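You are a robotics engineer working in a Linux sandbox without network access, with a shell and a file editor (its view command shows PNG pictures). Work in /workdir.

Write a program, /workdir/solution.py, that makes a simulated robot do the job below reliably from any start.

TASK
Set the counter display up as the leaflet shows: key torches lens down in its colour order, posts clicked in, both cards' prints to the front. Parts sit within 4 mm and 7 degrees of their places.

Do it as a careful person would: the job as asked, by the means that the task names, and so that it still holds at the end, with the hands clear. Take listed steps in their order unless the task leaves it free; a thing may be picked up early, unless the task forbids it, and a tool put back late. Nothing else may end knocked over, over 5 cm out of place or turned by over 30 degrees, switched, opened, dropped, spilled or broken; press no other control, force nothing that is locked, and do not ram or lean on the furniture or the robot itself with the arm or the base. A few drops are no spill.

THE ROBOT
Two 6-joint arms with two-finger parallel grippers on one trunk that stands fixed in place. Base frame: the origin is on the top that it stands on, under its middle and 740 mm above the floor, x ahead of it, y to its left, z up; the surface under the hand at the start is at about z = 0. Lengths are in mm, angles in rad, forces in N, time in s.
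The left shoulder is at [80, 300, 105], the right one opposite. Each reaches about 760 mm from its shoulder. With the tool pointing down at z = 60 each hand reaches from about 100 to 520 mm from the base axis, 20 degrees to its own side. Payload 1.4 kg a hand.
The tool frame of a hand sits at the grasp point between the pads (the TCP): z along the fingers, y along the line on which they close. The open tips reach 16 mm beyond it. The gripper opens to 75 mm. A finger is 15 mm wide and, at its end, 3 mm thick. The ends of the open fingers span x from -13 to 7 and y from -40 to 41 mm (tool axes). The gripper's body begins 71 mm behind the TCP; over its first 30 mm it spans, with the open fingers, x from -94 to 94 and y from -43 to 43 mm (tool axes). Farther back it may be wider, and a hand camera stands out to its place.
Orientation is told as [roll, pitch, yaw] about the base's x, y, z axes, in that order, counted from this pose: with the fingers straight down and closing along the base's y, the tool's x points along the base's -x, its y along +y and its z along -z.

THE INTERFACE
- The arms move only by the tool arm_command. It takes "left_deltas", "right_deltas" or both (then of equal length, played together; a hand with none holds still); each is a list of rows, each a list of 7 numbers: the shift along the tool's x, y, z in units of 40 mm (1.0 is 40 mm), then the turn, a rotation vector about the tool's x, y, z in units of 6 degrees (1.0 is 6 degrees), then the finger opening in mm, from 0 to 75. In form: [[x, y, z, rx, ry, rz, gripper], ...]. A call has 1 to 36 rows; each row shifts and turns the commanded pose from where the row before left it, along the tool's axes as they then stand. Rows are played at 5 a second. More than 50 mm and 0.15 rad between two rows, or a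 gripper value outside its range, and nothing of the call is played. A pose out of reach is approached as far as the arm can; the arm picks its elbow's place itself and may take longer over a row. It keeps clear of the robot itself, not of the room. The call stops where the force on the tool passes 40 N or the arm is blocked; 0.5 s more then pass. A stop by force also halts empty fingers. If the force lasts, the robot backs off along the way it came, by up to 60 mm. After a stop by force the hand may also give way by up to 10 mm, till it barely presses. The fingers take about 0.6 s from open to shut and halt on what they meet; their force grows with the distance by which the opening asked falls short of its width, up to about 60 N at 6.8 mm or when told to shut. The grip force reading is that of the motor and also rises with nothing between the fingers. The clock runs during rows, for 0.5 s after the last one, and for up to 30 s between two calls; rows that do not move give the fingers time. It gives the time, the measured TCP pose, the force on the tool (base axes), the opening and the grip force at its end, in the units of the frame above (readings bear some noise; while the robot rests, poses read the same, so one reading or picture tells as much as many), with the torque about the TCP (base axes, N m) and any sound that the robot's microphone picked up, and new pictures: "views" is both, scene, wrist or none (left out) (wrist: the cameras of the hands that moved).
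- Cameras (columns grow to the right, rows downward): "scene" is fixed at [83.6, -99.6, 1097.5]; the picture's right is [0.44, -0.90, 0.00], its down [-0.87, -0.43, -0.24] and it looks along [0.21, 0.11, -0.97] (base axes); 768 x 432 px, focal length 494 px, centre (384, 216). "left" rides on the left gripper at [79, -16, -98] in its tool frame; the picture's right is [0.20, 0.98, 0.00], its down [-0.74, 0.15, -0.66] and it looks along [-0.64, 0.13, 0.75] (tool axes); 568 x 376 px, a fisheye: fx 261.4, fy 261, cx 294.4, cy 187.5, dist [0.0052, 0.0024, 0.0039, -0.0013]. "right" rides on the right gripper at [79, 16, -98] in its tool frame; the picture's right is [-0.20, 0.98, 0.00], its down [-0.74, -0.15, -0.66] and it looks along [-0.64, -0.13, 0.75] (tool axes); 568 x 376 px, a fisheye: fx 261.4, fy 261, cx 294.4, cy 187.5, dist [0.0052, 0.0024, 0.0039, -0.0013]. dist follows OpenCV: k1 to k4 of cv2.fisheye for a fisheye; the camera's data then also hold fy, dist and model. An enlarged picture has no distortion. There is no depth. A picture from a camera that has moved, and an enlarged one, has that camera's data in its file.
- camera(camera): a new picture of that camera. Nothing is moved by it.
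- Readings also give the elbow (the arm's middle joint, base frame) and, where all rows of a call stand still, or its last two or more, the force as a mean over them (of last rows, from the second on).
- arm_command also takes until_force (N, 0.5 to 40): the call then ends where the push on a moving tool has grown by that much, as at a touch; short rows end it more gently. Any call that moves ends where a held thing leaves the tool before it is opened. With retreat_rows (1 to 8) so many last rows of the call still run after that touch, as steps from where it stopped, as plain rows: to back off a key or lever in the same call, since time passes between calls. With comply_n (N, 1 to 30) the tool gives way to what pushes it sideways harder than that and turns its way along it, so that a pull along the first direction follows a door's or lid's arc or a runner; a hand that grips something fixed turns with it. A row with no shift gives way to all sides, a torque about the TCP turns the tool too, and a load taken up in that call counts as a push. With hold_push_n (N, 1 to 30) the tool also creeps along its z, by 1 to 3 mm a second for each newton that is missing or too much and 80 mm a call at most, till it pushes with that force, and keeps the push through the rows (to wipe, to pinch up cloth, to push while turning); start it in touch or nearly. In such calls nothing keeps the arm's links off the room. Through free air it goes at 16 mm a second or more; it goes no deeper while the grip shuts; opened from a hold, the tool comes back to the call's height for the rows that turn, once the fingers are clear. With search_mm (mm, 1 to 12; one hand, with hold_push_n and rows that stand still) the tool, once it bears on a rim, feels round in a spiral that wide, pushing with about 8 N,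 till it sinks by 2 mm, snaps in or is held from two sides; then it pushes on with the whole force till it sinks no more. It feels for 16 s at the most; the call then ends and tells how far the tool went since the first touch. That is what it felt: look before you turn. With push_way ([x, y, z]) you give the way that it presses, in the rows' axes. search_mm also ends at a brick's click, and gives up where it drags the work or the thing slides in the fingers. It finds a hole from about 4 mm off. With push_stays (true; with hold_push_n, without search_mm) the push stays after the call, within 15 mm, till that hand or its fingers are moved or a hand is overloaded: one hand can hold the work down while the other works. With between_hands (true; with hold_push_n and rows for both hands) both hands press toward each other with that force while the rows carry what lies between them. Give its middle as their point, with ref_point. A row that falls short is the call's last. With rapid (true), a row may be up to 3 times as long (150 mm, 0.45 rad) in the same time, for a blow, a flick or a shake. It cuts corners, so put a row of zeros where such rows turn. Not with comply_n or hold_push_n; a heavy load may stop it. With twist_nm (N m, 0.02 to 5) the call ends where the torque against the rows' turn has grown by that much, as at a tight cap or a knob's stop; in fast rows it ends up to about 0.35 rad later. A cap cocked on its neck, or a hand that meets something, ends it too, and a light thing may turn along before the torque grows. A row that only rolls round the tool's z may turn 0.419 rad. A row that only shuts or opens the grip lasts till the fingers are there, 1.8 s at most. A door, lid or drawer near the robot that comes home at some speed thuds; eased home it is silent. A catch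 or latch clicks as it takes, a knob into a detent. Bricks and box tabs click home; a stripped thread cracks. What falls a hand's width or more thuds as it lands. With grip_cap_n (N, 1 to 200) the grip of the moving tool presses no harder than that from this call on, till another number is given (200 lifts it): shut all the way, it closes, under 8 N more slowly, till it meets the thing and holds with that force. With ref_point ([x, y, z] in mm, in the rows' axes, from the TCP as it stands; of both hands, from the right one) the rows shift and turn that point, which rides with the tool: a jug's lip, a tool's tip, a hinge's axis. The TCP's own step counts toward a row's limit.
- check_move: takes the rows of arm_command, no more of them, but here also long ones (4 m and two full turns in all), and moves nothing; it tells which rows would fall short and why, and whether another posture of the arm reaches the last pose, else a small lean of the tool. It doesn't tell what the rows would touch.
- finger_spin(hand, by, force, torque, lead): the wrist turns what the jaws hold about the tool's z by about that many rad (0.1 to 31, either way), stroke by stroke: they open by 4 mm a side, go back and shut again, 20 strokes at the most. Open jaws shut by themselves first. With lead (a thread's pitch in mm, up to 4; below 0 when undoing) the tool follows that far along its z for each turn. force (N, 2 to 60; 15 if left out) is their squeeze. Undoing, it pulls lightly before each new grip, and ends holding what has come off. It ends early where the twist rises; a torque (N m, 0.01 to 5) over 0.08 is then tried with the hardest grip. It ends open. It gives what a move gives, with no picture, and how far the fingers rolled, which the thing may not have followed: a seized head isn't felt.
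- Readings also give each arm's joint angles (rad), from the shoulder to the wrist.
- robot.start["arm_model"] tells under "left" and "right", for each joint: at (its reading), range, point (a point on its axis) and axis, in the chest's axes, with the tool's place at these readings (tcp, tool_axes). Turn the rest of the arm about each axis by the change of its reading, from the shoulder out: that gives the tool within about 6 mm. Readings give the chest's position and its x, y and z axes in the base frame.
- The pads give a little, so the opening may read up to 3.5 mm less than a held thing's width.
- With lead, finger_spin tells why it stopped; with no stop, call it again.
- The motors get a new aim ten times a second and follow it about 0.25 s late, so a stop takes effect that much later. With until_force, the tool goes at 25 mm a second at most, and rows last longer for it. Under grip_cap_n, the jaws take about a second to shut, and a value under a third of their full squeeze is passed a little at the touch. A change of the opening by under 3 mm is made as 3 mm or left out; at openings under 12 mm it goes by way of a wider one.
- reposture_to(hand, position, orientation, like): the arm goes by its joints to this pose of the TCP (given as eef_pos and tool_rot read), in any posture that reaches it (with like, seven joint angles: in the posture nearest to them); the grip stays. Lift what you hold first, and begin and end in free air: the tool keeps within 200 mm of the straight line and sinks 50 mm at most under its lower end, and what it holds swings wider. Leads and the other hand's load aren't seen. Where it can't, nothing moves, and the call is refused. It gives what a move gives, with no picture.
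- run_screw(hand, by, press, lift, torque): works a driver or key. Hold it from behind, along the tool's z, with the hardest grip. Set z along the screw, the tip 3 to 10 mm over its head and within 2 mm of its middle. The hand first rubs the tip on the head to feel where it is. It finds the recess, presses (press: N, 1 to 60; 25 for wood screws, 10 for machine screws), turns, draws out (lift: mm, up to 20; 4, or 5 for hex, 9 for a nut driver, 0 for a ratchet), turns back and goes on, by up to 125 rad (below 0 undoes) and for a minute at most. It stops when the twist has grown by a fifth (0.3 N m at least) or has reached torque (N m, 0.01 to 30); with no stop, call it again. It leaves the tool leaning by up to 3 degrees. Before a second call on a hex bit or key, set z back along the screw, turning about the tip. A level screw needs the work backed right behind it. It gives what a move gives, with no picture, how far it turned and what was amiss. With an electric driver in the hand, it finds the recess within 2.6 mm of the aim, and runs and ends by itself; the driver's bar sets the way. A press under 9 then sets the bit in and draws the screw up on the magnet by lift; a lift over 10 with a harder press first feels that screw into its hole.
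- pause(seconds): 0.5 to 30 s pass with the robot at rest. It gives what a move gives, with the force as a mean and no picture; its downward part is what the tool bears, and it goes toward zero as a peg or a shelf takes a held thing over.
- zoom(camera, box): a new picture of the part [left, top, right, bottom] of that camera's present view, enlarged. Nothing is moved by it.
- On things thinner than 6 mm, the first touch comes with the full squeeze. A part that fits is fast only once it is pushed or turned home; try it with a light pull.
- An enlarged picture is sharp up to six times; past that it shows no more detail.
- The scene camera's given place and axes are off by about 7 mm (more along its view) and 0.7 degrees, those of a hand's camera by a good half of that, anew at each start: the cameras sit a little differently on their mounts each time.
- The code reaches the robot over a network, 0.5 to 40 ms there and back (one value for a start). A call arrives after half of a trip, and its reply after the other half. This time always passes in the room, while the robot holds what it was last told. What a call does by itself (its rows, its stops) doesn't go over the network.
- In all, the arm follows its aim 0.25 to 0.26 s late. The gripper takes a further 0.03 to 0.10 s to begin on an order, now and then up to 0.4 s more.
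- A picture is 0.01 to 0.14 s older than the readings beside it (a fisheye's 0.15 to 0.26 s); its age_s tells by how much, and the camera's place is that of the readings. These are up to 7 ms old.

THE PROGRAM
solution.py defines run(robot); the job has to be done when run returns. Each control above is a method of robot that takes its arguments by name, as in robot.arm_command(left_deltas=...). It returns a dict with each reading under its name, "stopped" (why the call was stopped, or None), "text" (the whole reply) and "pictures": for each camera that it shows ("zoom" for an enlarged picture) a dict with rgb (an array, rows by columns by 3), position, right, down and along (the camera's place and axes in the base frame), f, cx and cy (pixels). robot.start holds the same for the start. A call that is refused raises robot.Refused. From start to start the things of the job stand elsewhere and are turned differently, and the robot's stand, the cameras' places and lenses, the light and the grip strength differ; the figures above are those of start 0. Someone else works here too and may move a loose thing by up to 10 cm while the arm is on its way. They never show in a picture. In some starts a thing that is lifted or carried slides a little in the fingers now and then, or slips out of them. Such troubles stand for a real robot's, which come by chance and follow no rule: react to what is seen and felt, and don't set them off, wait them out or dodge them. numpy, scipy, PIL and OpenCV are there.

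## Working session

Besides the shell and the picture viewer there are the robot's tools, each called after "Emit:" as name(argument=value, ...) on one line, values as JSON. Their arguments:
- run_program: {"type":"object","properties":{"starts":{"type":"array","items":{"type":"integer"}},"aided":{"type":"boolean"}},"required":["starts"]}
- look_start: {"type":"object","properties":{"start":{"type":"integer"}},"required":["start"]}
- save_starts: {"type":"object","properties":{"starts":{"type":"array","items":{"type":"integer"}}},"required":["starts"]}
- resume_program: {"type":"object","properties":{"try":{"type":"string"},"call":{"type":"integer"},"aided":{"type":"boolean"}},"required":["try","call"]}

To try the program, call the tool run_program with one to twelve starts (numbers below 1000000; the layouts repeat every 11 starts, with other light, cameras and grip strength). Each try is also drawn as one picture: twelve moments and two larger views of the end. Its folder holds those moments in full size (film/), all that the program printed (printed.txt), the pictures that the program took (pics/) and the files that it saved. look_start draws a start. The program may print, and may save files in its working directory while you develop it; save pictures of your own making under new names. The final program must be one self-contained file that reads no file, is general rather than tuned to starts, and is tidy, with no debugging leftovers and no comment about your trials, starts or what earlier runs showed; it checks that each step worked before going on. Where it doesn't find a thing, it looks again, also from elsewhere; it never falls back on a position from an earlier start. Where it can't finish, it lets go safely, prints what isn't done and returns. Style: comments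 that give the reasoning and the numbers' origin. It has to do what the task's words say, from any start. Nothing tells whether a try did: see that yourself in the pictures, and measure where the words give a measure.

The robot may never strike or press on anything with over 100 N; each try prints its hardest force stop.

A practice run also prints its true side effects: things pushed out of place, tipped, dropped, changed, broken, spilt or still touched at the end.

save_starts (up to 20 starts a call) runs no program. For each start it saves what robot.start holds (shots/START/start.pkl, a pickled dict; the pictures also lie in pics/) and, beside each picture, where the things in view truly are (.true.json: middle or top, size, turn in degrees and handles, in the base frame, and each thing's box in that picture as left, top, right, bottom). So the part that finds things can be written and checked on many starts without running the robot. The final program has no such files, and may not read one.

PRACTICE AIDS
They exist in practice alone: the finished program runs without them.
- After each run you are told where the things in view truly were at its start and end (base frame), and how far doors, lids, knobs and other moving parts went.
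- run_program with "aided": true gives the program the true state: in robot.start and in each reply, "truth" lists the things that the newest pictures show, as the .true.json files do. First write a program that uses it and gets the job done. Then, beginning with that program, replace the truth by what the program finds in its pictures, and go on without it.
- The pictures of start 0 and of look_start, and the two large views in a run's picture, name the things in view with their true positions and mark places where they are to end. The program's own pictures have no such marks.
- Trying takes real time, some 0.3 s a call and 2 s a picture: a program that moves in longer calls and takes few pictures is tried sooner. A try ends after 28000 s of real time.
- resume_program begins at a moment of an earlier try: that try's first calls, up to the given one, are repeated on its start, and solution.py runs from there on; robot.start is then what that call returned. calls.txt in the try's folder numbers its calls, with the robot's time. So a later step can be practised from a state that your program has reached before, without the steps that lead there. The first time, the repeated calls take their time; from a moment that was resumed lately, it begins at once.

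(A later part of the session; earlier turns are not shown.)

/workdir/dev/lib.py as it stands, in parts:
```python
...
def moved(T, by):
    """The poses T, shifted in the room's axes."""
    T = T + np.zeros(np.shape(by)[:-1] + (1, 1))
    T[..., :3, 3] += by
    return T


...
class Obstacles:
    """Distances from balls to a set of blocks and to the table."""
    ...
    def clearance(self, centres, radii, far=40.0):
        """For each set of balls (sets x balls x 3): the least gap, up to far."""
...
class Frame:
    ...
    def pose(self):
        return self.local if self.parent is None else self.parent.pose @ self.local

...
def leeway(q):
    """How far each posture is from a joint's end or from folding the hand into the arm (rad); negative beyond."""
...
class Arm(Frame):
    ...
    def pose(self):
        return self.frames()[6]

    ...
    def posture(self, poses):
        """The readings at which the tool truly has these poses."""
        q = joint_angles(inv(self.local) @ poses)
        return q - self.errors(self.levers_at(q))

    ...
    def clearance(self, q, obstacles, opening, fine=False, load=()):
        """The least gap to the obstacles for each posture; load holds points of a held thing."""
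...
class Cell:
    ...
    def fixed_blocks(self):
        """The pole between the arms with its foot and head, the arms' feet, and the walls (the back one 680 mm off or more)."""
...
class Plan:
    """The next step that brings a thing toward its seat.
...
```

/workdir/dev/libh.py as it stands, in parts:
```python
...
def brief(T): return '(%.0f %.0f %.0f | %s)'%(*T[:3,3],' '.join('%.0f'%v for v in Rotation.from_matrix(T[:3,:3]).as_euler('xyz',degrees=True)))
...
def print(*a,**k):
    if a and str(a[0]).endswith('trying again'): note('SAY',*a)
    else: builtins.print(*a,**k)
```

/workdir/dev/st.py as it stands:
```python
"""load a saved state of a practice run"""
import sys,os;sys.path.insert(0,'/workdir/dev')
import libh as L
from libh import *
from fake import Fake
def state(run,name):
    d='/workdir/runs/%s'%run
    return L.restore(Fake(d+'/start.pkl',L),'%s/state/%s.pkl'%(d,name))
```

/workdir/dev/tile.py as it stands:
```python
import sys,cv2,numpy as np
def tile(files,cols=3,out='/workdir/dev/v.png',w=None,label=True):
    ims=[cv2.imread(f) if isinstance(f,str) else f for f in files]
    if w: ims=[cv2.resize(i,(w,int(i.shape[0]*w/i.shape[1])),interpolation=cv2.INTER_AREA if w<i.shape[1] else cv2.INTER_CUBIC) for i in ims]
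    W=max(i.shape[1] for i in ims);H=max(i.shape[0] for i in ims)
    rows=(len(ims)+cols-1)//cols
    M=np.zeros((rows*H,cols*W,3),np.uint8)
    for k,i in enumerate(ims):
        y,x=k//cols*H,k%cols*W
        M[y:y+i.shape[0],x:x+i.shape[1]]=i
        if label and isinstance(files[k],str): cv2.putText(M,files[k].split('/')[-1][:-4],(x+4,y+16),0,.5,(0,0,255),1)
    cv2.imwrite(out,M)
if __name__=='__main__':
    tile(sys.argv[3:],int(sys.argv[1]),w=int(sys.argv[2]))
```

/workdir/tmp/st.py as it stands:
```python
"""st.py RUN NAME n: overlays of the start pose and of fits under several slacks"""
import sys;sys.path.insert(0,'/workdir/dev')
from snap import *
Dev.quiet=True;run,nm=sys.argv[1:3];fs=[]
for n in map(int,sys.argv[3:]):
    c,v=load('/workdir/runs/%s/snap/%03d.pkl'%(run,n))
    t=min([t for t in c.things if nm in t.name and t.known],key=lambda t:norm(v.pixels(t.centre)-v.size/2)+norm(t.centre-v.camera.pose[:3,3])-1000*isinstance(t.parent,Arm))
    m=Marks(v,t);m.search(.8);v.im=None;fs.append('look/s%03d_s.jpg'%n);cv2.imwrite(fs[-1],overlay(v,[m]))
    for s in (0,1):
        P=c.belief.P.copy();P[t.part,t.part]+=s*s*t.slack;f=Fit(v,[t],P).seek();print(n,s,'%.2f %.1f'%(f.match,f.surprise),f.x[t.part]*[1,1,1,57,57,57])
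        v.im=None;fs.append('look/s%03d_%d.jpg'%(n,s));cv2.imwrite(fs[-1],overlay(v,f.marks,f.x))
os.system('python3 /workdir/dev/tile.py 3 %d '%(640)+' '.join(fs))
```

View /workdir/dev/v.png

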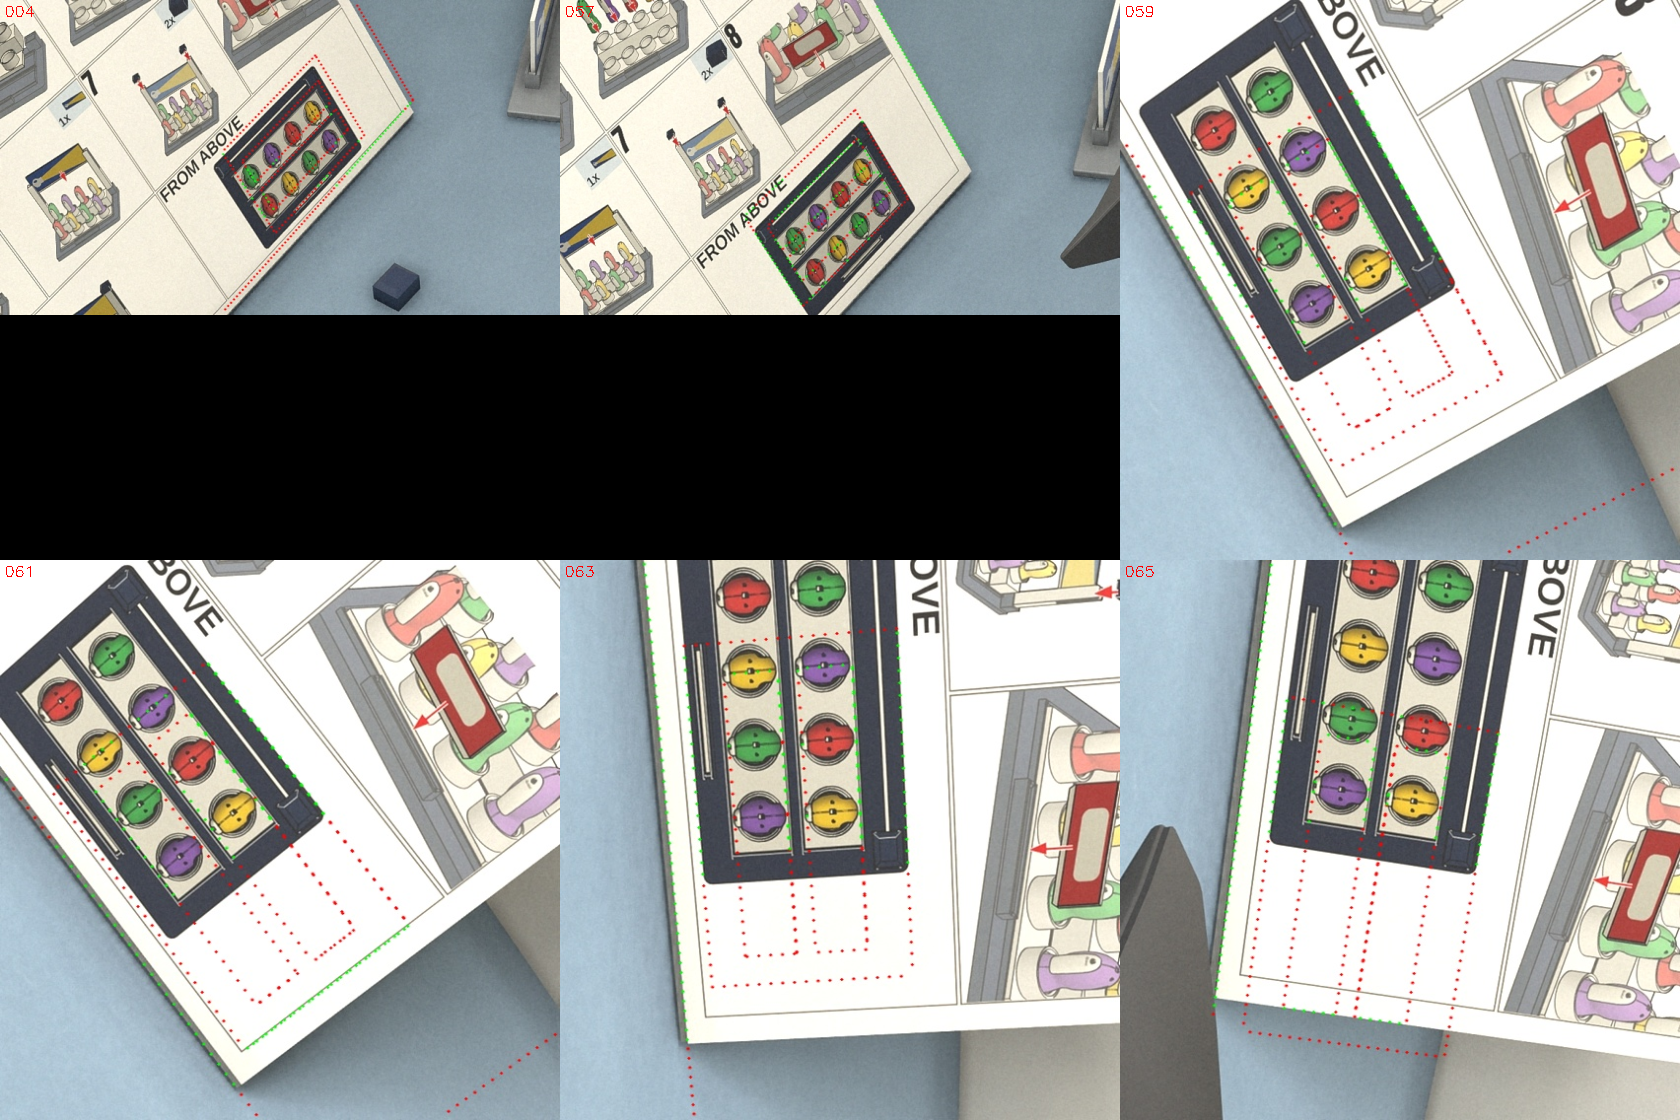

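```bash
cd /workdir && grep -n "tall step" runs/029_start37/log.txt | cut -c1-200 | head -50
```

```text
10:[6 c13 25s]   rec scene tall step [421.  58.  24.] True match 0.94 colour 0.95 (411 65 -0 | -0 -0 22)
29:[30 c38 121s]   fit left tall step match 0.86 surprise 2 n 337 moved 17.1/1.7
30:[30 c38 121s]   fit left tall step match 0.87 surprise 1 n 346 moved 16.9/1.7
65:[66 c87 218s] tall step True (397 61 -0 | 0 0 22) vs truth [-1.1  1.  -0.5] yaw 179.8 tilt 0
132:[77 c116 279s] PLAN tall step left take cost 0.0 at (396 60 -0 | 0 0 22) (-3 0 30 | 180 12 180)
133:[77 c116 279s] > take left tall step
134:[77 c116 279s] > grip left tall step
135:[78 c118 283s]   fit left tall step match 0.08 surprise 0 n 411 moved 0.3/0.0
136:[78 c118 284s]   fit left tall step match 0.10 surprise 2 n 343 moved 5.4/0.8
137:[78 c118 284s]   fit left tall step match 0.77 surprise 9 n 367 moved 37.6/0.8
138:[78 c118 284s] < grip TROUBLE the tall step has moved
139:[78 c118 284s] < take TROUBLE the tall step has moved
140:[78 c118 284s] SAY the tall step has moved; trying again
141:[78 c118 285s] PLAN tall step left take cost 0.8 at (416 33 -0 | 0 0 23) (-3 0 30 | 180 12 180)
142:[78 c118 285s] > take left tall step
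143:[78 c118 285s] > grip left tall step
144:[79 c120 288s]   fit left tall step match 0.68 surprise 2 n 388 moved 2.4/0.3
145:[79 c120 288s]   fit left tall step match 0.68 surprise 0 n 392 moved 2.4/0.3
146:[79 c120 288s]   fit left tall step match 0.67 surprise 0 n 396 moved 2.4/0.3
148:[80 c122 291s]   fit left tall step match 0.73 surprise 0 n 348 moved 0.6/0.0
149:[80 c122 291s]   fit left tall step match 0.72 surprise 0 n 351 moved 0.7/0.0
150:[80 c122 291s]   fit left tall step match 0.72 surprise 0 n 335 moved 0.7/0.1
153:[81 c126 297s]   fit left tall step match 0.71 surprise 2 n 332 moved 1.4/0.2
154:[81 c126 298s]   fit left tall step match 0.68 surprise 0 n 330 moved 1.5/0.3
155:[81 c126 298s]   fit left tall step match 0.69 surprise 0 n 338 moved 1.5/0.2
157:[81 c126 298s] PLAN tall step left set in cost 0.6 at (413 34 23 | 1 0 22) 
162:[83 c130 312s]   fit left tall step match 0.68 surprise 0 n 315 moved 0.4/0.0
163:[83 c130 312s]   fit left tall step match 0.67 surprise 0 n 331 moved 0.5/0.1
164:[83 c130 313s]   fit left tall step match 0.66 surprise 0 n 323 moved 0.5/0.1
170:[84 c134 322s]   fit right tall step match 0.44 surprise 0 n 230 moved 0.3/0.2
171:[84 c134 322s]   fit right tall step match 0.43 surprise 0 n 238 moved 0.4/0.6
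172:[84 c134 322s]   fit right tall step match 0.34 surprise 2 n 236 moved 10.9/3.2
173:[84 c134 322s]   UNSEEN tall step
175:[85 c135 325s]   fit left tall step match 0.70 surprise 0 n 323 moved 0.4/0.0
176:[85 c135 325s]   fit left tall step match 0.74 surprise 0 n 308 moved 0.5/0.1
177:[85 c135 325s]   fit left tall step match 0.73 surprise 0 n 307 moved 0.5/0.1
180:[86 c137 329s]   fit right tall step match 0.46 surprise 1 n 231 moved 0.3/0.1
181:[86 c137 329s]   fit right tall step match 0.41 surprise 1 n 231 moved 0.8/2.5
182:[86 c137 330s]   fit right tall step match 0.41 surprise 1 n 230 moved 10.2/2.0
183:[86 c137 330s]   UNSEEN tall step
185:[87 c138 332s]   fit left tall step match 0.70 surprise 0 n 307 moved 0.1/0.0
186:[87 c138 333s]   fit left tall step match 0.71 surprise 0 n 318 moved 0.3/0.0
187:[87 c138 333s]   fit left tall step match 0.69 surprise 0 n 313 moved 0.3/0.1
197:[88 c145 342s]   fit right tall step match 0.59 surprise 7 n 280 moved 1.4/1.9
198:[88 c145 342s]   fit right tall step match 0.56 surprise 2 n 278 moved 1.5/2.2
199:[88 c145 343s]   fit right tall step match 0.57 surprise 0 n 276 moved 1.5/2.3
200:[88 c145 343s]   UNSEEN tall step
202:[89 c146 345s]   fit left tall step match 0.72 surprise 10 n 390 moved 2.1/1.8
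203:[89 c146 345s]   fit left tall step match 0.73 surprise 2 n 385 moved 2.2/2.1
204:[89 c146 345s]   fit left tall step match 0.71 surprise 0 n 381 moved 2.1/2.2
```

```bash
cd /workdir && awk '/\[14[4-9] |\[15[01] /' runs/029_start41/log.txt | cut -c1-190 | tail -60
```

```text
[144 c357 749s]   fit left base+ match 0.92 surprise 4 n 383 moved 2.0/0.3
[144 c357 749s]   fit left red torch match 0.96 surprise 5 n 164 moved 2.1/0.4
[145 c358 751s]   fit right base+ match 0.95 surprise 3 n 694 moved 1.4/0.1
[145 c358 751s]   fit right red torch match 0.97 surprise 3 n 311 moved 0.7/0.2
[145 c359 752s]     glide right (245 -168 84 | -179 16 -76) miss [-0.9  0.6 -1.1] 0.5 F [3.9, 1.8, 1.2] open 22.3
[145 c360 753s]     glide right (245 -168 84 | -179 16 -76) miss [-0.7 -0.3 -0.1] 0.3 F [1.4, 1.0, -0.7] open 22.3
[145 c361 753s]     glide right (245 -168 84 | -179 16 -76) miss [-0.7  0.2 -0.2] 0.3 F [-0.3, -1.3, 0.0] open 22.3
[145 c362 754s]     glide right (245 -168 84 | -179 16 -76) miss [ 0.2 -1.  -0.5] 0.2 F [2.0, 2.7, 1.8] open 22.3
[145 c363 754s]     glide right (245 -168 84 | -179 16 -76) miss [-0.5  0.1 -0.1] 0.1 F [1.5, 0.9, 0.3] open 22.3
[146 c364 756s]   fit left base+ match 0.91 surprise 1 n 406 moved 0.4/0.0
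[146 c364 757s]   fit left red torch match 0.96 surprise 1 n 160 moved 0.6/0.2
[147 c365 758s]   fit right base+ match 0.93 surprise 2 n 591 moved 1.1/0.0
[147 c365 759s]   fit right red torch match 0.96 surprise 2 n 323 moved 0.4/0.1
[147 c366 759s]     glide right (245 -168 83 | -179 16 -76) miss [ 0.3 -0.3  0.3] 0.2 F [0.2, -0.6, 0.9] open 22.3
[147 c367 760s]     glide right (245 -168 83 | -179 16 -76) miss [-0.1  0.3  0.2] 0.4 F [-0.2, -0.2, -0.2] open 22.3
[147 c368 761s]     glide right (245 -168 83 | -179 16 -76) miss [ 0.3 -0.1  0.3] 0.2 F [0.0, 0.2, 1.1] open 22.3
[147 c369 761s]     glide right (245 -168 75 | -179 16 -76) miss [ 0.2 -0.2 -0. ] 0.3 F [-0.4, -0.9, -0.4] open 22.3
[147 c370 763s]     glide right (245 -168 64 | -179 16 -76) miss [-0.1  0.3  2. ] 0.1 F [1.0, 0.5, 3.2] open 22.3
[147 c370 763s] < lower True
[147 c370 763s] > let_go right
[147 c371 763s]     glide right (245 -168 66 | -179 16 -76) miss [ 0.3 -0.4  0.1] 0.2 F [-0.6, -0.9, 1.1] open 22.3
[147 c373 766s]     glide right (248 -182 114 | -179 16 -76) miss [-0.6 -0.2 -2.7] 0.3 F [-0.3, 0.4, -0.8] open 31.4
[148 c374 768s]   fit left base+ match 0.92 surprise 0 n 346 moved 0.3/0.0
[148 c374 768s]   fit left red torch match 0.98 surprise 1 n 256 moved 0.5/1.4
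[149 c375 770s]   fit right base+ match 0.91 surprise 2 n 644 moved 1.4/0.3
[149 c375 770s]   fit right red torch match 0.94 surprise 1 n 287 moved 0.3/0.1
[149 c375 770s] STATE 375
[149 c375 770s] DONE red torch miss 0.6 1.3 vs truth [-10.9  -1.6  -0.4]
[149 c375 820s] PLAN yellow torch right take cost 18.4 at (395 -517 13 | 101 75 173) (-11 7 31 | 90 -0 63)
[149 c375 820s] > take right yellow torch
[149 c375 820s] > grip right yellow torch
[149 c377 839s]     glide right (397 -483 48 | -177 12 163) miss [ 0.2 -0.2  1.7] 0.3 F [0.8, 0.1, 0.9] open 74.9
[150 c378 840s]   fit right yellow torch match 0.35 surprise 25 n 104 moved 8.8/1.1
[150 c378 841s]   fit right yellow torch match 0.37 surprise 34 n 265 moved 11.9/23.2
[150 c378 841s]   fit right yellow torch match 0.71 surprise 8 n 212 moved 7.4/26.7
[150 c378 841s]   UNSEEN yellow torch
[150 c379 842s]     glide right (402 -486 24 | -177 12 163) miss [ 0.3  0.7 -1.3] 0.4 F [-5.1, 2.6, -2.2] open 74.9
[150 c382 846s]     glide right (392 -480 70 | -177 12 163) miss [-1.5  0.4 -3.5] 0.5 F [0.5, 0.4, -1.7] open 74.9
[150 c382 846s] < grip TROUBLE the fingers shut to 0 mm on the yellow torch, not to 62 mm
[150 c382 846s] < take TROUBLE the fingers shut to 0 mm on the yellow torch, not to 62 mm
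[150 c382 846s] SAY the fingers shut to 0 mm on the yellow torch, not to 62 mm; trying again
[150 c382 911s] PLAN yellow torch right take cost 18.4 at (395 -517 13 | 101 75 173) (-11 7 31 | 90 -0 63)
[150 c382 911s] > take right yellow torch
[150 c382 911s] > grip right yellow torch
[150 c384 923s]     glide right (397 -483 48 | -177 12 163) miss [ 1.1 -1.5  3.7] 0.3 F [3.9, -1.6, 1.7] open 74.9
[150 c385 924s]     glide right (397 -483 48 | -177 12 163) miss [-0.3  0.5 -1.1] 0.1 F [0.6, -0.7, 1.2] open 74.9
[151 c386 926s]   fit right yellow torch match 0.25 surprise 15 n 104 moved 7.8/0.7
[151 c386 926s]   fit right yellow torch match 0.40 surprise 33 n 262 moved 13.8/22.7
[151 c386 927s]   fit right yellow torch match 0.64 surprise 10 n 353 moved 9.6/24.6
[151 c386 927s]   UNSEEN yellow torch
[151 c387 927s]     glide right (402 -486 24 | -177 12 163) miss [0.5 0.4 1.2] 0.3 F [-0.4, -0.7, 1.5] open 74.9
[151 c390 931s]     glide right (392 -480 71 | -177 12 163) miss [-1.3  0.6 -1.5] 0.5 F [-1.3, 0.3, -2.3] open 74.9
[151 c390 931s] < grip TROUBLE the fingers shut to 0 mm on the yellow torch, not to 62 mm
[151 c390 931s] < take TROUBLE the fingers shut to 0 mm on the yellow torch, not to 62 mm
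[151 c390 931s] SAY the fingers shut to 0 mm on the yellow torch, not to 62 mm; trying again
[151 c390 1013s] PLAN yellow torch right take cost 20.4 at (395 -517 13 | 101 75 173) (-11 7 31 | 90 -0 63)
[151 c390 1013s] > take right yellow torch
[151 c390 1013s] > grip right yellow torch
[151 c392 1025s]     glide right (397 -483 48 | -177 12 163) miss [ 0.3 -0.4  2.6] 0.3 F [-0.2, -0.2, 1.2] open 74.9
```

```bash
cd /workdir && grep -n " rec " runs/029_start41/log.txt | cut -c1-170; cd runs/029_start41; n=$(grep " rec " log.txt | grep "yellow torch" | grep " -5[0-9][0-9]" | head -1 | sed 's/\[\([0-9]*\) .*/\1/'); python3 ../../dev/tile.py 3 600 look/$(printf %03d $n).jpg look/150.jpg look/151.jpg
```

```text
8:[4 c11 31s]   rec scene leaflet [532.  82.  37.] True match 0.26 colour 0.20 (504 176 0 | -0 0 -90)
9:[5 c12 35s]   rec scene cap [429.  70.   8.] False  
10:[6 c13 37s]   rec scene purple torch [448. 162.  11.] True match 0.96 colour 0.89 (410 167 13 | 101 -75 82)
11:[7 c14 43s]   rec scene tall step [ 252. -393.   24.] True match 0.87 colour 0.88 (244 -399 -0 | -0 -0 88)
12:[8 c15 46s]   rec scene red torch [363. 187.  11.] True match 0.97 colour 0.86 (327 180 13 | 101 -75 82)
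13:[9 c16 53s]   rec scene low step [ 180. -365.   12.] True match 0.88 colour 0.76 (171 -370 -0 | -0 -0 93)
14:[10 c17 57s]   rec scene yellow torch [ 420. -473.   11.] True match 0.71 colour 0.35 (408 -513 13 | 101 75 174)
15:[11 c18 59s]   rec scene cap [ 214. -404.    8.] False  
16:[12 c19 63s]   rec scene cap [ 145. -351.    8.] False  
17:[13 c20 68s]   rec scene yellow torch [323.  63.  11.] True match 0.93 colour 0.51 (285 50 13 | 101 -75 96)
18:[14 c21 77s]   rec scene rack [ 400. -375.   13.] True match 0.73 colour 0.63 (374 -376 0 | -0 -0 -113)
19:[16 c23 87s]   rec scene cap [381. 256.   8.] True match 0.89 colour 0.97 (381 257 -0 | 0 0 169)
20:[17 c24 90s]   rec scene cap [423.  63.   8.] True match 0.92 colour 0.92 (424 64 -0 | 0 0 149)
21:[18 c25 93s]   rec scene green torch [321. 327.  11.] True match 0.93 colour 0.82 (290 335 13 | 101 -75 65)
22:[19 c26 95s]   rec scene red torch [224. 346.  11.] True match 0.89 colour 0.79 (194 356 13 | 101 -75 60)
23:[20 c27 100s]   rec scene base [249. -28.  15.] True match 0.84 colour 0.41 (287 -79 -0 | -0 0 169)
27:[28 c37 125s]   rec left green torch [230.  97.  11.] True match 0.97 colour 0.86 (201 87 13 | 101 -75 98)
28:[29 c38 130s]   rec left purple torch [180. 245.  31.] True match 0.96 colour 0.37 (132 245 13 | 101 -75 76)
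```

View /workdir/dev/v.png

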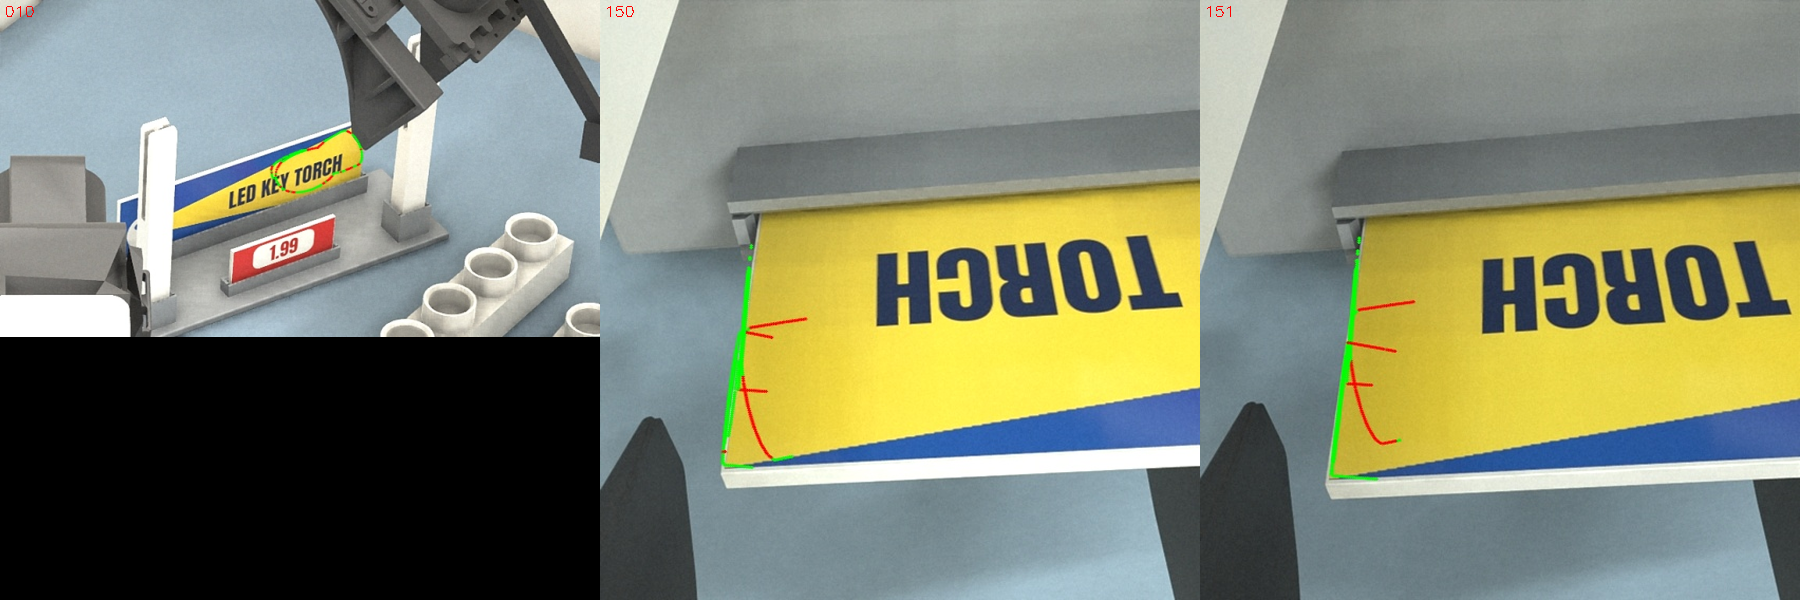

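```bash
cd /workdir && awk '/\[259 |\[26[0-3] /' runs/029_start35/log.txt | grep -v "stops so far: 1'\]" | cut -c1-220 | head -70; ls runs/029_start35/state | tail -5; ls runs/029_start36/state
```

```text
[259 c705 1580s]   fit right base match 0.00 surprise 0 n 0 moved 0.0/0.0
[259 c705 1580s]   fit right base match 0.00 surprise 0 n 0 moved 0.0/0.0
[259 c705 1580s]   fit right base match 0.00 surprise 0 n 0 moved 0.0/0.0
[259 c705 1580s]   UNSEEN base
[259 c705 1580s]   fit right post match 0.85 surprise 1 n 286 moved 0.6/0.1
[259 c705 1581s]   fit right post match 0.90 surprise 0 n 288 moved 1.4/0.2
[259 c706 1582s]     glide right (431 -215 169 | -180 75 -180) miss [-0.1  0.9  1.3] 0.3 F [1.1, 0.2, 1.8] open 13.3
[259 c707 1583s]     glide right (431 -215 169 | -180 75 -180) miss [-0.3 -0.4 -2.1] 0.4 F [-1.9, -1.1, -2.8] open 13.3
[259 c708 1583s]     glide right (431 -215 169 | -180 75 -180) miss [ 0.1 -0.6 -0.7] 0.1 F [-0.3, 0.2, -0.6] open 13.3
[259 c709 1584s]     glide right (431 -215 169 | -180 75 -180) miss [ 0.2 -0.7 -0.7] 0.1 F [0.9, 0.2, -0.2] open 13.3
[259 c710 1585s]     glide right (431 -215 169 | -180 75 -180) miss [ 0.2 -0.7 -0.7] 0.1 F [-0.3, 0.2, 0.6] open 13.3
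[259 c711 1585s]     glide right (431 -215 161 | -180 75 -180) miss [ 0.8 -0.5  1.9] 0.3 F [2.7, 1.7, 1.3] open 13.3
[259 c712 1587s]     glide right (431 -215 145 | -180 75 -180) miss [ 3.2  0.7 16.6] 3.0 F [-2.3, -1.1, 4.7] open 13.3
[259 c713 1589s]     glide right (431 -215 142 | -180 75 -180) miss [2.3 0.1 8.8] 1.7 F [1.5, 0.0, 0.2] open 13.3
[259 c714 1590s]     glide right (432 -215 142 | -180 75 -180) miss [ 1.8 -0.3  4.1] 1.2 F [-1.0, -1.3, -1.5] open 13.3
[259 c714 1590s] < lower True
[259 c714 1590s] > press_home right
[259 c716 1599s]   >> arm_command stopped in row 18 (right hand): the arm was blocked; the commanded pose is now the measured one ['stops so far: 1', 'stopped in row 18 (right hand): the arm was blocked; the commanded po
[259 c717 1602s]     press 2 F [-1.0, 0.4, 2.3] moved [-0.6 -0.2 -1.7] open 13.3
[259 c717 1602s] > let_go right
[259 c718 1603s]     glide right (433 -215 145 | 180 75 180) miss [1.1 0.5 0.8] 0.3 F [-3.6, -1.3, -0.1] open 13.3
[259 c720 1607s]     glide right (433 -215 193 | -179 74 -178) miss [ -2.2  -1.3 -12.6] 2.9 F [0.0, -0.2, -1.1] open 22.2
[259 c721 1608s]     glide right (431 -217 230 | -176 72 -175) miss [ 1.5  0.5 -4.6] 1.0 F [-1.9, 0.2, -3.1] open 22.2
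[260 c722 1610s]   fit left base match 0.88 surprise 0 n 204 moved 0.4/0.1
[260 c722 1610s]   fit left post match 0.37 surprise 4 n 291 moved 0.4/0.4
[260 c722 1610s]   fit left post match 0.78 surprise 3 n 291 moved 0.6/0.4
[260 c722 1611s]   fit left post match 0.78 surprise 2 n 291 moved 0.4/0.7
[261 c723 1612s]   fit right base match 0.00 surprise 0 n 0 moved 0.0/0.0
[261 c723 1612s]   fit right base match 0.00 surprise 0 n 0 moved 0.0/0.0
[261 c723 1612s]   fit right base match 0.00 surprise 0 n 0 moved 0.0/0.0
[261 c723 1612s]   UNSEEN base
[261 c723 1613s]   fit right post match 0.78 surprise 2 n 308 moved 2.4/0.3
[261 c723 1613s]   fit right post match 0.77 surprise 1 n 308 moved 2.3/0.2
[261 c723 1613s]   fit right post match 0.76 surprise 0 n 304 moved 2.1/0.3
[261 c723 1613s] STATE 723
[261 c723 1613s] > press_anew post
[261 c723 1614s] > grip right post
[262 c725 1618s]   fit right base++++ match 0.90 surprise 5 n 1213 moved 1.3/0.2
[262 c726 1618s]     glide right (422 -215 178 | 180 24 -180) miss [ 0.  -0.5 -4.6] 1.2 F [-1.0, -0.5, -1.3] open 30.2
[262 c727 1619s]     glide right (422 -215 178 | 180 24 -180) miss [ 0.2  1.5 -1.2] 0.4 F [4.8, 1.3, 1.7] open 30.2
[262 c728 1619s]     glide right (422 -215 178 | 180 24 -180) miss [ 0.5 -0.9 -0.6] 0.3 F [0.7, 1.3, 0.9] open 30.2
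[263 c729 1621s]   fit right base+ match 0.95 surprise 3 n 502 moved 1.0/0.1
[263 c729 1621s]   fit right post match 0.95 surprise 0 n 332 moved 0.0/0.0
[263 c730 1622s]     glide right (432 -215 156 | 180 24 -180) miss [ 0.2 -0.1  1.3] 0.3 F [0.1, 0.0, 1.3] open 30.2
[263 c731 1623s] > press_home right
[263 c733 1629s]     press 16 F [2.4, 1.1, 16.4] moved [-2.   0.4 -3.4] open 13.3
[263 c734 1633s]     press 2 F [0.3, -0.2, 1.3] moved [ 0.1  0.9 -1.3] open 13.3
[263 c734 1633s] > let_go right
[263 c735 1634s]     glide right (432 -214 153 | 180 25 -180) miss [-0.   0.8  0.1] 0.3 F [3.0, 0.7, 3.2] open 13.3
[263 c737 1637s]     glide right (410 -215 196 | 180 25 -180) miss [-0.4  0.5 -3.9] 0.6 F [-1.1, -0.5, -1.7] open 22.2
[263 c737 1637s] DONE post miss 0.0 0.0 vs truth [200.4   2.9  -0.6] yaw 1.1 tilt 0
[263 c737 1637s] > draw_rack_near
[263 c737 1637s] > put_all_down
[263 c737 1652s] > move rack
[263 c737 1652s] < move TROUBLE no way to move the rack
[263 c737 1652s] SAY no way to move the rack; trying again
[263 c737 1652s] > put_all_down
[263 c737 1661s] > move rack
[263 c737 1661s] < move TROUBLE no way to move the rack
[263 c737 1661s] SAY no way to move the rack; trying again
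[263 c737 1661s] > put_all_down
[263 c737 1670s] > move rack
[263 c737 1670s] < move TROUBLE no way to move the rack
[263 c737 1670s] SAY no way to move the rack; trying again
[263 c737 1670s] > put_all_down
[263 c737 1681s] > move rack
[263 c737 1681s] < move TROUBLE no way to move the rack
[263 c737 1681s] SAY no way to move the rack; trying again
[263 c737 1683s] SAY no grasp brings the header card to its place; trying again
[263 c737 1684s] SAY no grasp brings the header card to its place; trying again
691.pkl
723.pkl
74.pkl
92.pkl
end.pkl
46.pkl
62.pkl
end.pkl
```

View /workdir/runs/029_start36/film.png

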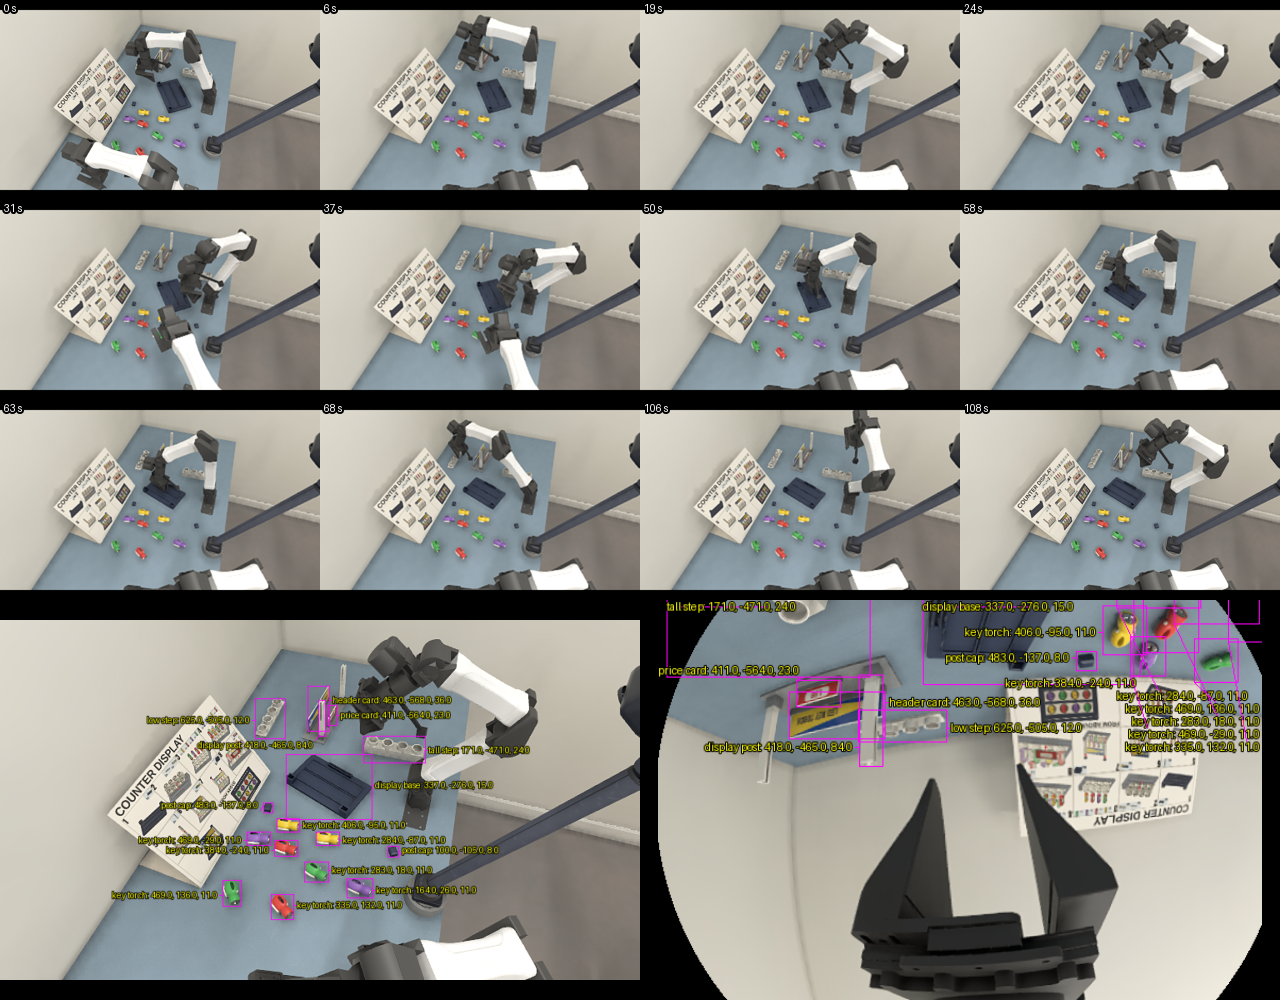

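```bash
cd /workdir && cat > tmp/g1.py <<'EOF'
import sys;sys.path.insert(0,'/workdir/dev')
from st import *
c=state(sys.argv[1],sys.argv[2]);t=eval('c.'+sys.argv[3]);print(brief(t.pose),c.side_wall)
p=Plan(c,t);h=c.right
lift=t.seat.depth+15 if t.seat else 30
for k,g in enumerate(p.grasps):
    T=t.pose@g[0];q=h.posture(np.array([T,moved(T,lift*Z)]));lw=leeway(q)
    if lw[0]>-0.05:
        print(k,brief(g[0]),'leeway',lw,'own',p.costs[h][k].round(1),'clear',h.clearance(np.nan_to_num(q),p.obstacles,g[2],True),'fixed',h.clearance(np.nan_to_num(q),Obstacles(c.fixed_blocks()),g[2],True),q[0])
EOF
cd tmp && python3 g1.py 029_start36 end low_step | cut -c1-200; python3 g1.py 029_start35 end rack | cut -c1-200;  python3 g1.py 029_start35 end header | cut -c1-200
```

```text
(618 -504 0 | -0 0 91) -869.4111319533573
24 (-24 7 26 | 180 36 90) leeway [ 0.1  -0.07] own inf clear [-13.66   1.01] fixed [ 8.81 24.81] [-0.46  1.03  0.75  0.73  0.3   0.35]
25 (-24 8 24 | 180 48 90) leeway [0.59 0.52] own inf clear [-19.02 -18.9 ] fixed [ 3.41 33.41] [-0.49  0.82  1.24  0.25  0.39  0.31]
26 (-24 9 22 | 180 60 90) leeway [0.89 0.85] own inf clear [-28.29 -17.81] fixed [-28.29   1.71] [-0.52  0.74  1.54 -0.18  0.48  0.24]
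44 (-29 8 22 | 180 60 120) leeway [0.33 0.25] own inf clear [-28.29  -2.57] fixed [-28.29   1.71] [-0.61  1.    0.98  0.48  0.94  0.79]
106 (-17 4 24 | 180 48 30) leeway [0.43 0.35] own inf clear [ 3.37 15.29] fixed [ 3.37 15.29] [-0.29  0.9   1.08  0.42 -0.5  -0.59]
107 (-16 5 22 | 180 60 30) leeway [0.75 0.7 ] own inf clear [-28.33   1.67] fixed [-28.33   1.67] [-0.25  0.81  1.4  -0.01 -0.63 -0.5 ]
123 (-21 6 26 | 180 36 60) leeway [0.23 0.1 ] own inf clear [7.76 7.76] fixed [7.76 7.76] [-0.39  0.97  0.88  0.61 -0.04 -0.14]
124 (-20 7 24 | 180 48 60) leeway [0.69 0.63] own inf clear [ 0.16 18.03] fixed [ 3.39 28.88] [-0.38  0.77  1.34  0.13 -0.07 -0.12]
125 (-19 8 22 | 180 60 60) leeway [0.99 0.95] own inf clear [-28.3   -0.85] fixed [-28.3   1.7] [-0.38  0.7   1.64 -0.3  -0.09 -0.11]
132 (24 7 26 | 180 36 90) leeway [0.35 0.24] own inf clear [-16.45   0.03] fixed [ 8.81 25.55] [-0.38  0.9   1.    0.6   0.25  0.28]
133 (24 8 24 | 180 48 90) leeway [0.75 0.69] own inf clear [-19.73 -19.74] fixed [ 3.41 33.41] [-0.4   0.73  1.4   0.15  0.33  0.25]
134 (24 9 22 | 180 60 90) leeway [1.03 0.99] own inf clear [-28.29 -19.24] fixed [-28.29   1.71] [-0.43  0.67  1.68 -0.27  0.41  0.19]
151 (20 7 24 | 180 48 120) leeway [0.32 0.21] own inf clear [-6.81 -4.45] fixed [ 3.41 28.55] [-0.48  0.95  0.97  0.64  0.72  0.78]
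152 (19 8 22 | 180 60 120) leeway [0.61 0.55] own inf clear [-28.29  -6.41] fixed [-28.29   1.71] [-0.53  0.86  1.26  0.27  0.89  0.69]
213 (30 3 26 | 180 36 30) leeway [ 0.08 -0.11] own inf clear [3.63 3.62] fixed [3.63 3.62] [-0.25  1.04  0.73  0.85 -0.4  -0.72]
214 (31 4 24 | 180 48 30) leeway [0.51 0.43] own inf clear [ 3.36 16.03] fixed [ 3.36 16.03] [-0.2   0.85  1.16  0.43 -0.56 -0.68]
215 (32 5 22 | 180 60 30) leeway [0.79 0.74] own inf clear [-28.33   1.67] fixed [-28.33   1.67] [-0.16  0.78  1.44  0.03 -0.7  -0.58]
231 (27 6 26 | 180 36 60) leeway [0.4 0.3] own inf clear [8.51 8.5 ] fixed [8.51 8.5 ] [-0.31  0.87  1.05  0.54 -0.09 -0.21]
232 (28 7 24 | 180 48 60) leeway [0.8  0.74] own inf clear [ 3.39 29.62] fixed [ 3.39 29.62] [-0.29  0.71  1.45  0.1  -0.13 -0.19]
233 (29 8 22 | 180 60 60) leeway [1.08 1.04] own inf clear [-28.3   1.7] fixed [-28.3   1.7] [-0.28  0.64  1.73 -0.33 -0.17 -0.16]
234 (-5 15 4 | 90 0 45) leeway [0.02 0.02] own inf clear [-48.73 -40.64] fixed [-45.97 -15.97] [-0.68  1.52  0.76 -0.75  1.51 -1.59]
235 (-3 16 4 | 90 0 30) leeway [0.28 0.29] own inf clear [-49.68 -29.86] fixed [-45.97 -15.97] [-0.68  1.31  1.24 -1.03  1.25 -1.61]
236 (-0 16 4 | 90 0 15) leeway [0.32 0.37] own inf clear [-49.84 -39.39] fixed [-45.98 -15.98] [-0.66  1.18  1.55 -1.22  0.97 -1.61]
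237 (2 16 4 | 90 0 0) leeway [0.17 0.23] own inf clear [-45.98 -20.44] fixed [-45.98 -15.98] [-0.61  1.1   1.78 -1.37  0.65 -1.61]
238 (3 16 4 | 90 0 -12) leeway [0.08 0.15] own inf clear [-45.99 -28.92] fixed [-45.99 -15.99] [-0.54  1.06  1.91 -1.45  0.38 -1.61]
239 (5 15 4 | 90 0 -24) leeway [0.03 0.09] own inf clear [-46.   -31.41] fixed [-46. -16.] [-0.46  1.04  1.99 -1.51  0.09 -1.61]
240 (6 14 4 | 90 0 -36) leeway [0.01 0.08] own inf clear [-46.01 -25.14] fixed [-46.01 -16.01] [-0.37  1.03  2.01 -1.53 -0.21 -1.61]
241 (7 12 4 | 90 0 -48) leeway [0.03 0.1 ] own inf clear [-46.02 -20.86] fixed [-46.02 -16.02] [-0.28  1.04  1.98 -1.51 -0.52 -1.61]
242 (8 11 4 | 90 0 -60) leeway [0.09 0.15] own inf clear [-51.97 -28.  ] fixed [-46.03 -16.03] [-0.2   1.06  1.9  -1.45 -0.81 -1.61]
243 (5 15 4 | -90 0 135) leeway [0.18 0.23] own inf clear [-46.03 -27.1 ] fixed [-46.03 -16.03] [-0.14  1.1   1.77 -1.36 -0.61  1.53]
244 (3 16 4 | -90 0 150) leeway [0.07 0.13] own inf clear [-51.99 -26.7 ] fixed [-46.01 -16.01] [-0.22  1.05  1.92 -1.47 -0.26  1.53]
245 (0 16 4 | -90 0 165) leeway [0.01 0.08] own inf clear [-46. -16.] fixed [-46. -16.] [-0.32  1.03  2.   -1.52  0.1   1.53]
246 (-2 16 4 | -90 0 -180) leeway [0.02 0.09] own inf clear [-45.98 -30.48] fixed [-45.98 -15.99] [-0.44  1.03  2.   -1.52  0.48  1.53]
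247 (-3 16 4 | -90 0 -168) leeway [0.07 0.13] own inf clear [-45.98 -31.43] fixed [-45.98 -15.98] [-0.52  1.05  1.93 -1.47  0.78  1.53]
248 (-5 15 4 | -90 0 -156) leeway [0.15 0.21] own inf clear [-45.98 -28.56] fixed [-45.98 -15.98] [-0.59  1.09  1.82 -1.39  1.05  1.53]
249 (-6 14 4 | -90 0 -144) leeway [0.22 0.22] own inf clear [-45.98 -29.27] fixed [-45.98 -15.98] [-0.64  1.14  1.66 -1.28  1.31  1.54]
250 (-7 12 4 | -90 0 -132) leeway [-0.02 -0.02] own inf clear [-52.15 -48.27] fixed [-45.98 -15.98] [-0.67  1.22  1.45 -1.12  1.55  1.56]
(530 -469 -0 | 0 -0 -92) -791.5922412173446
13 (-100 -3 28 | 180 12 -90) leeway [0.32 0.19] own 0.0 clear [ 4.26 19.79] fixed [10.89 32.69] [-0.15  0.86  0.97  1.11  0.02  0.12]
14 (-100 -5 27 | 180 24 -90) leeway [0.76 0.67] own 0.1 clear [ 6.62 27.68] fixed [ 9.73 39.73] [-0.16  0.63  1.41  0.7   0.05  0.12]
15 (-100 -7 26 | 180 36 -90) leeway [1.09 1.02] own 0.4 clear [ 5.45 10.48] fixed [ 8.93 38.93] [-0.17  0.46  1.74  0.32  0.07  0.11]
16 (-100 -8 24 | 180 48 -90) leeway [0.93 0.99] own 0.9 clear [-10.62   7.56] fixed [ 8.18 38.18] [-0.18  0.36  2.02 -0.06  0.1   0.1 ]
17 (-100 -9 22 | 180 60 -90) leeway [0.71 0.75] own 1.7 clear [-24.27 -11.66] fixed [-23.05   6.95] [-0.19  0.33  2.24 -0.47  0.13  0.09]
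20 (-98 0 28 | 180 -15 180) leeway [-0.01 -0.32] own 1.4 clear [11.57 22.39] fixed [11.57 22.39] [-0.32  1.09  0.64  1.5   0.25 -1.27]
21 (-101 0 28 | 180 0 180) leeway [ 0.15 -0.03] own 0.4 clear [12.36 28.64] fixed [12.36 28.64] [-0.24  0.97  0.8   1.39 -0.   -1.36]
22 (-103 0 28 | 180 12 180) leeway [0.19 0.06] own 0.0 clear [10.89 30.62] fixed [10.89 30.62] [-0.16  0.92  0.87  1.34 -0.21 -1.44]
23 (-105 0 27 | 180 24 180) leeway [0.21 0.08] own 0.1 clear [ 9.73 26.81] fixed [ 9.73 31.34] [-0.08  0.9   0.91  1.32 -0.42 -1.51]
24 (-107 0 26 | 180 36 180) leeway [0.19 0.07] own 0.4 clear [-5.45 10.09] fixed [ 8.94 30.91] [-0.01  0.92  0.92  1.34 -0.63 -1.6 ]
25 (-108 0 24 | 180 48 180) leeway [0.13 0.  ] own 0.9 clear [-22.24  -6.7 ] fixed [ 8.18 29.17] [ 0.06  0.98  0.88  1.41 -0.84 -1.71]
26 (-109 0 22 | 180 60 180) leeway [-0.03 -0.15] own 1.7 clear [-32.61 -22.83] fixed [-23.05   6.95] [ 0.12  1.09  0.77  1.57 -1.03 -1.88]
27 (-106 0 26 | 180 -45 0) leeway [0.14 0.04] own 5.8 clear [-25.64 -19.22] fixed [ 0.2  25.59] [ 0.17  1.11  0.86  1.4  -0.77  1.29]
28 (-104 0 27 | 180 -30 0) leeway [0.22 0.1 ] own 3.2 clear [-18.83  -3.28] fixed [11.22 29.15] [ 0.11  0.99  0.93  1.32 -0.52  1.41]
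29 (-102 0 28 | 180 -15 0) leeway [0.23 0.11] own 1.4 clear [-2.26 13.29] fixed [11.57 30.96] [ 0.03  0.93  0.94  1.31 -0.26  1.51]
30 (-99 0 28 | 180 0 0) leeway [0.2  0.07] own 0.4 clear [12.36 29.37] fixed [12.36 31.17] [-0.06  0.91  0.91  1.34 -0.    1.6 ]
31 (-97 0 28 | 180 12 0) leeway [ 0.14 -0.01] own 0.0 clear [10.89 30.02] fixed [10.89 30.02] [-0.14  0.93  0.85  1.4   0.21  1.68]
32 (-95 0 27 | 180 24 0) leeway [ 0.03 -0.13] own 0.1 clear [ 9.74 27.02] fixed [ 9.74 27.02] [-0.22  1.    0.74  1.5   0.41  1.77]
50 (100 -5 27 | 180 24 -90) leeway [0.19 0.03] own 0.1 clear [ 9.75 29.61] fixed [ 9.75 29.61] [-0.55  0.95  0.84  0.99  0.19  0.49]
51 (100 -7 26 | 180 36 -90) leeway [0.64 0.56] own 0.4 clear [ 8.95 37.41] fixed [ 8.95 37.41] [-0.59  0.73  1.29  0.57  0.31  0.48]
52 (100 -8 24 | 180 48 -90) leeway [0.96 0.89] own 0.9 clear [ 8.2 38.2] fixed [ 8.2 38.2] [-0.63  0.61  1.61  0.19  0.42  0.44]
53 (100 -9 22 | 180 60 -90) leeway [1.01 1.01] own 1.7 clear [-23.02   6.98] fixed [-23.02   6.98] [-0.67  0.56  1.85 -0.21  0.53  0.37]
60 (93 0 26 | 180 36 180) leeway [ 0.12 -0.06] own 0.4 clear [ 8.96 27.36] fixed [ 8.96 27.36] [-0.41  1.01  0.77  1.13 -0.59 -1.12]
61 (92 0 24 | 180 48 180) leeway [0.37 0.27] own inf clear [ 8.2  31.73] fixed [ 8.2  31.73] [-0.34  0.91  1.02  0.9  -0.8  -1.12]
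62 (91 0 22 | 180 60 180) leeway [0.53 0.48] own inf clear [-23.03   6.97] fixed [-23.03   6.97] [-0.29  0.87  1.2   0.68 -1.01 -1.09]
63 (94 0 26 | 180 -45 0) leeway [0.2 0.2] own inf clear [ 0.22 30.22] fixed [ 0.22 30.22] [-0.24  0.95  1.17  0.84 -0.78  1.86]
64 (96 0 27 | 180 -30 0) leeway [0.18 0.18] own inf clear [11.24 30.5 ] fixed [11.24 30.5 ] [-0.3   0.96  1.    1.05 -0.51  1.88]
65 (98 0 28 | 180 -15 0) leeway [ 0.06 -0.15] own 1.4 clear [11.59 25.44] fixed [11.59 25.44] [-0.37  1.05  0.71  1.31 -0.26  1.92]
(582 -471 6 | 0 -0 -92) -791.5922412173446
64 (1 -16 30 | 90 0 180) leeway [0.12 0.2 ] own 4.4 clear [-25.24  -3.57] fixed [-25.24   3.76] [-0.56  0.91  2.07 -1.41  0.51 -1.55]
65 (-1 -16 30 | -90 0 0) leeway [0.   0.09] own 4.4 clear [-25.45  -3.63] fixed [-25.45   3.55] [-0.34  0.87  2.24 -1.53  0.3   1.59]
```

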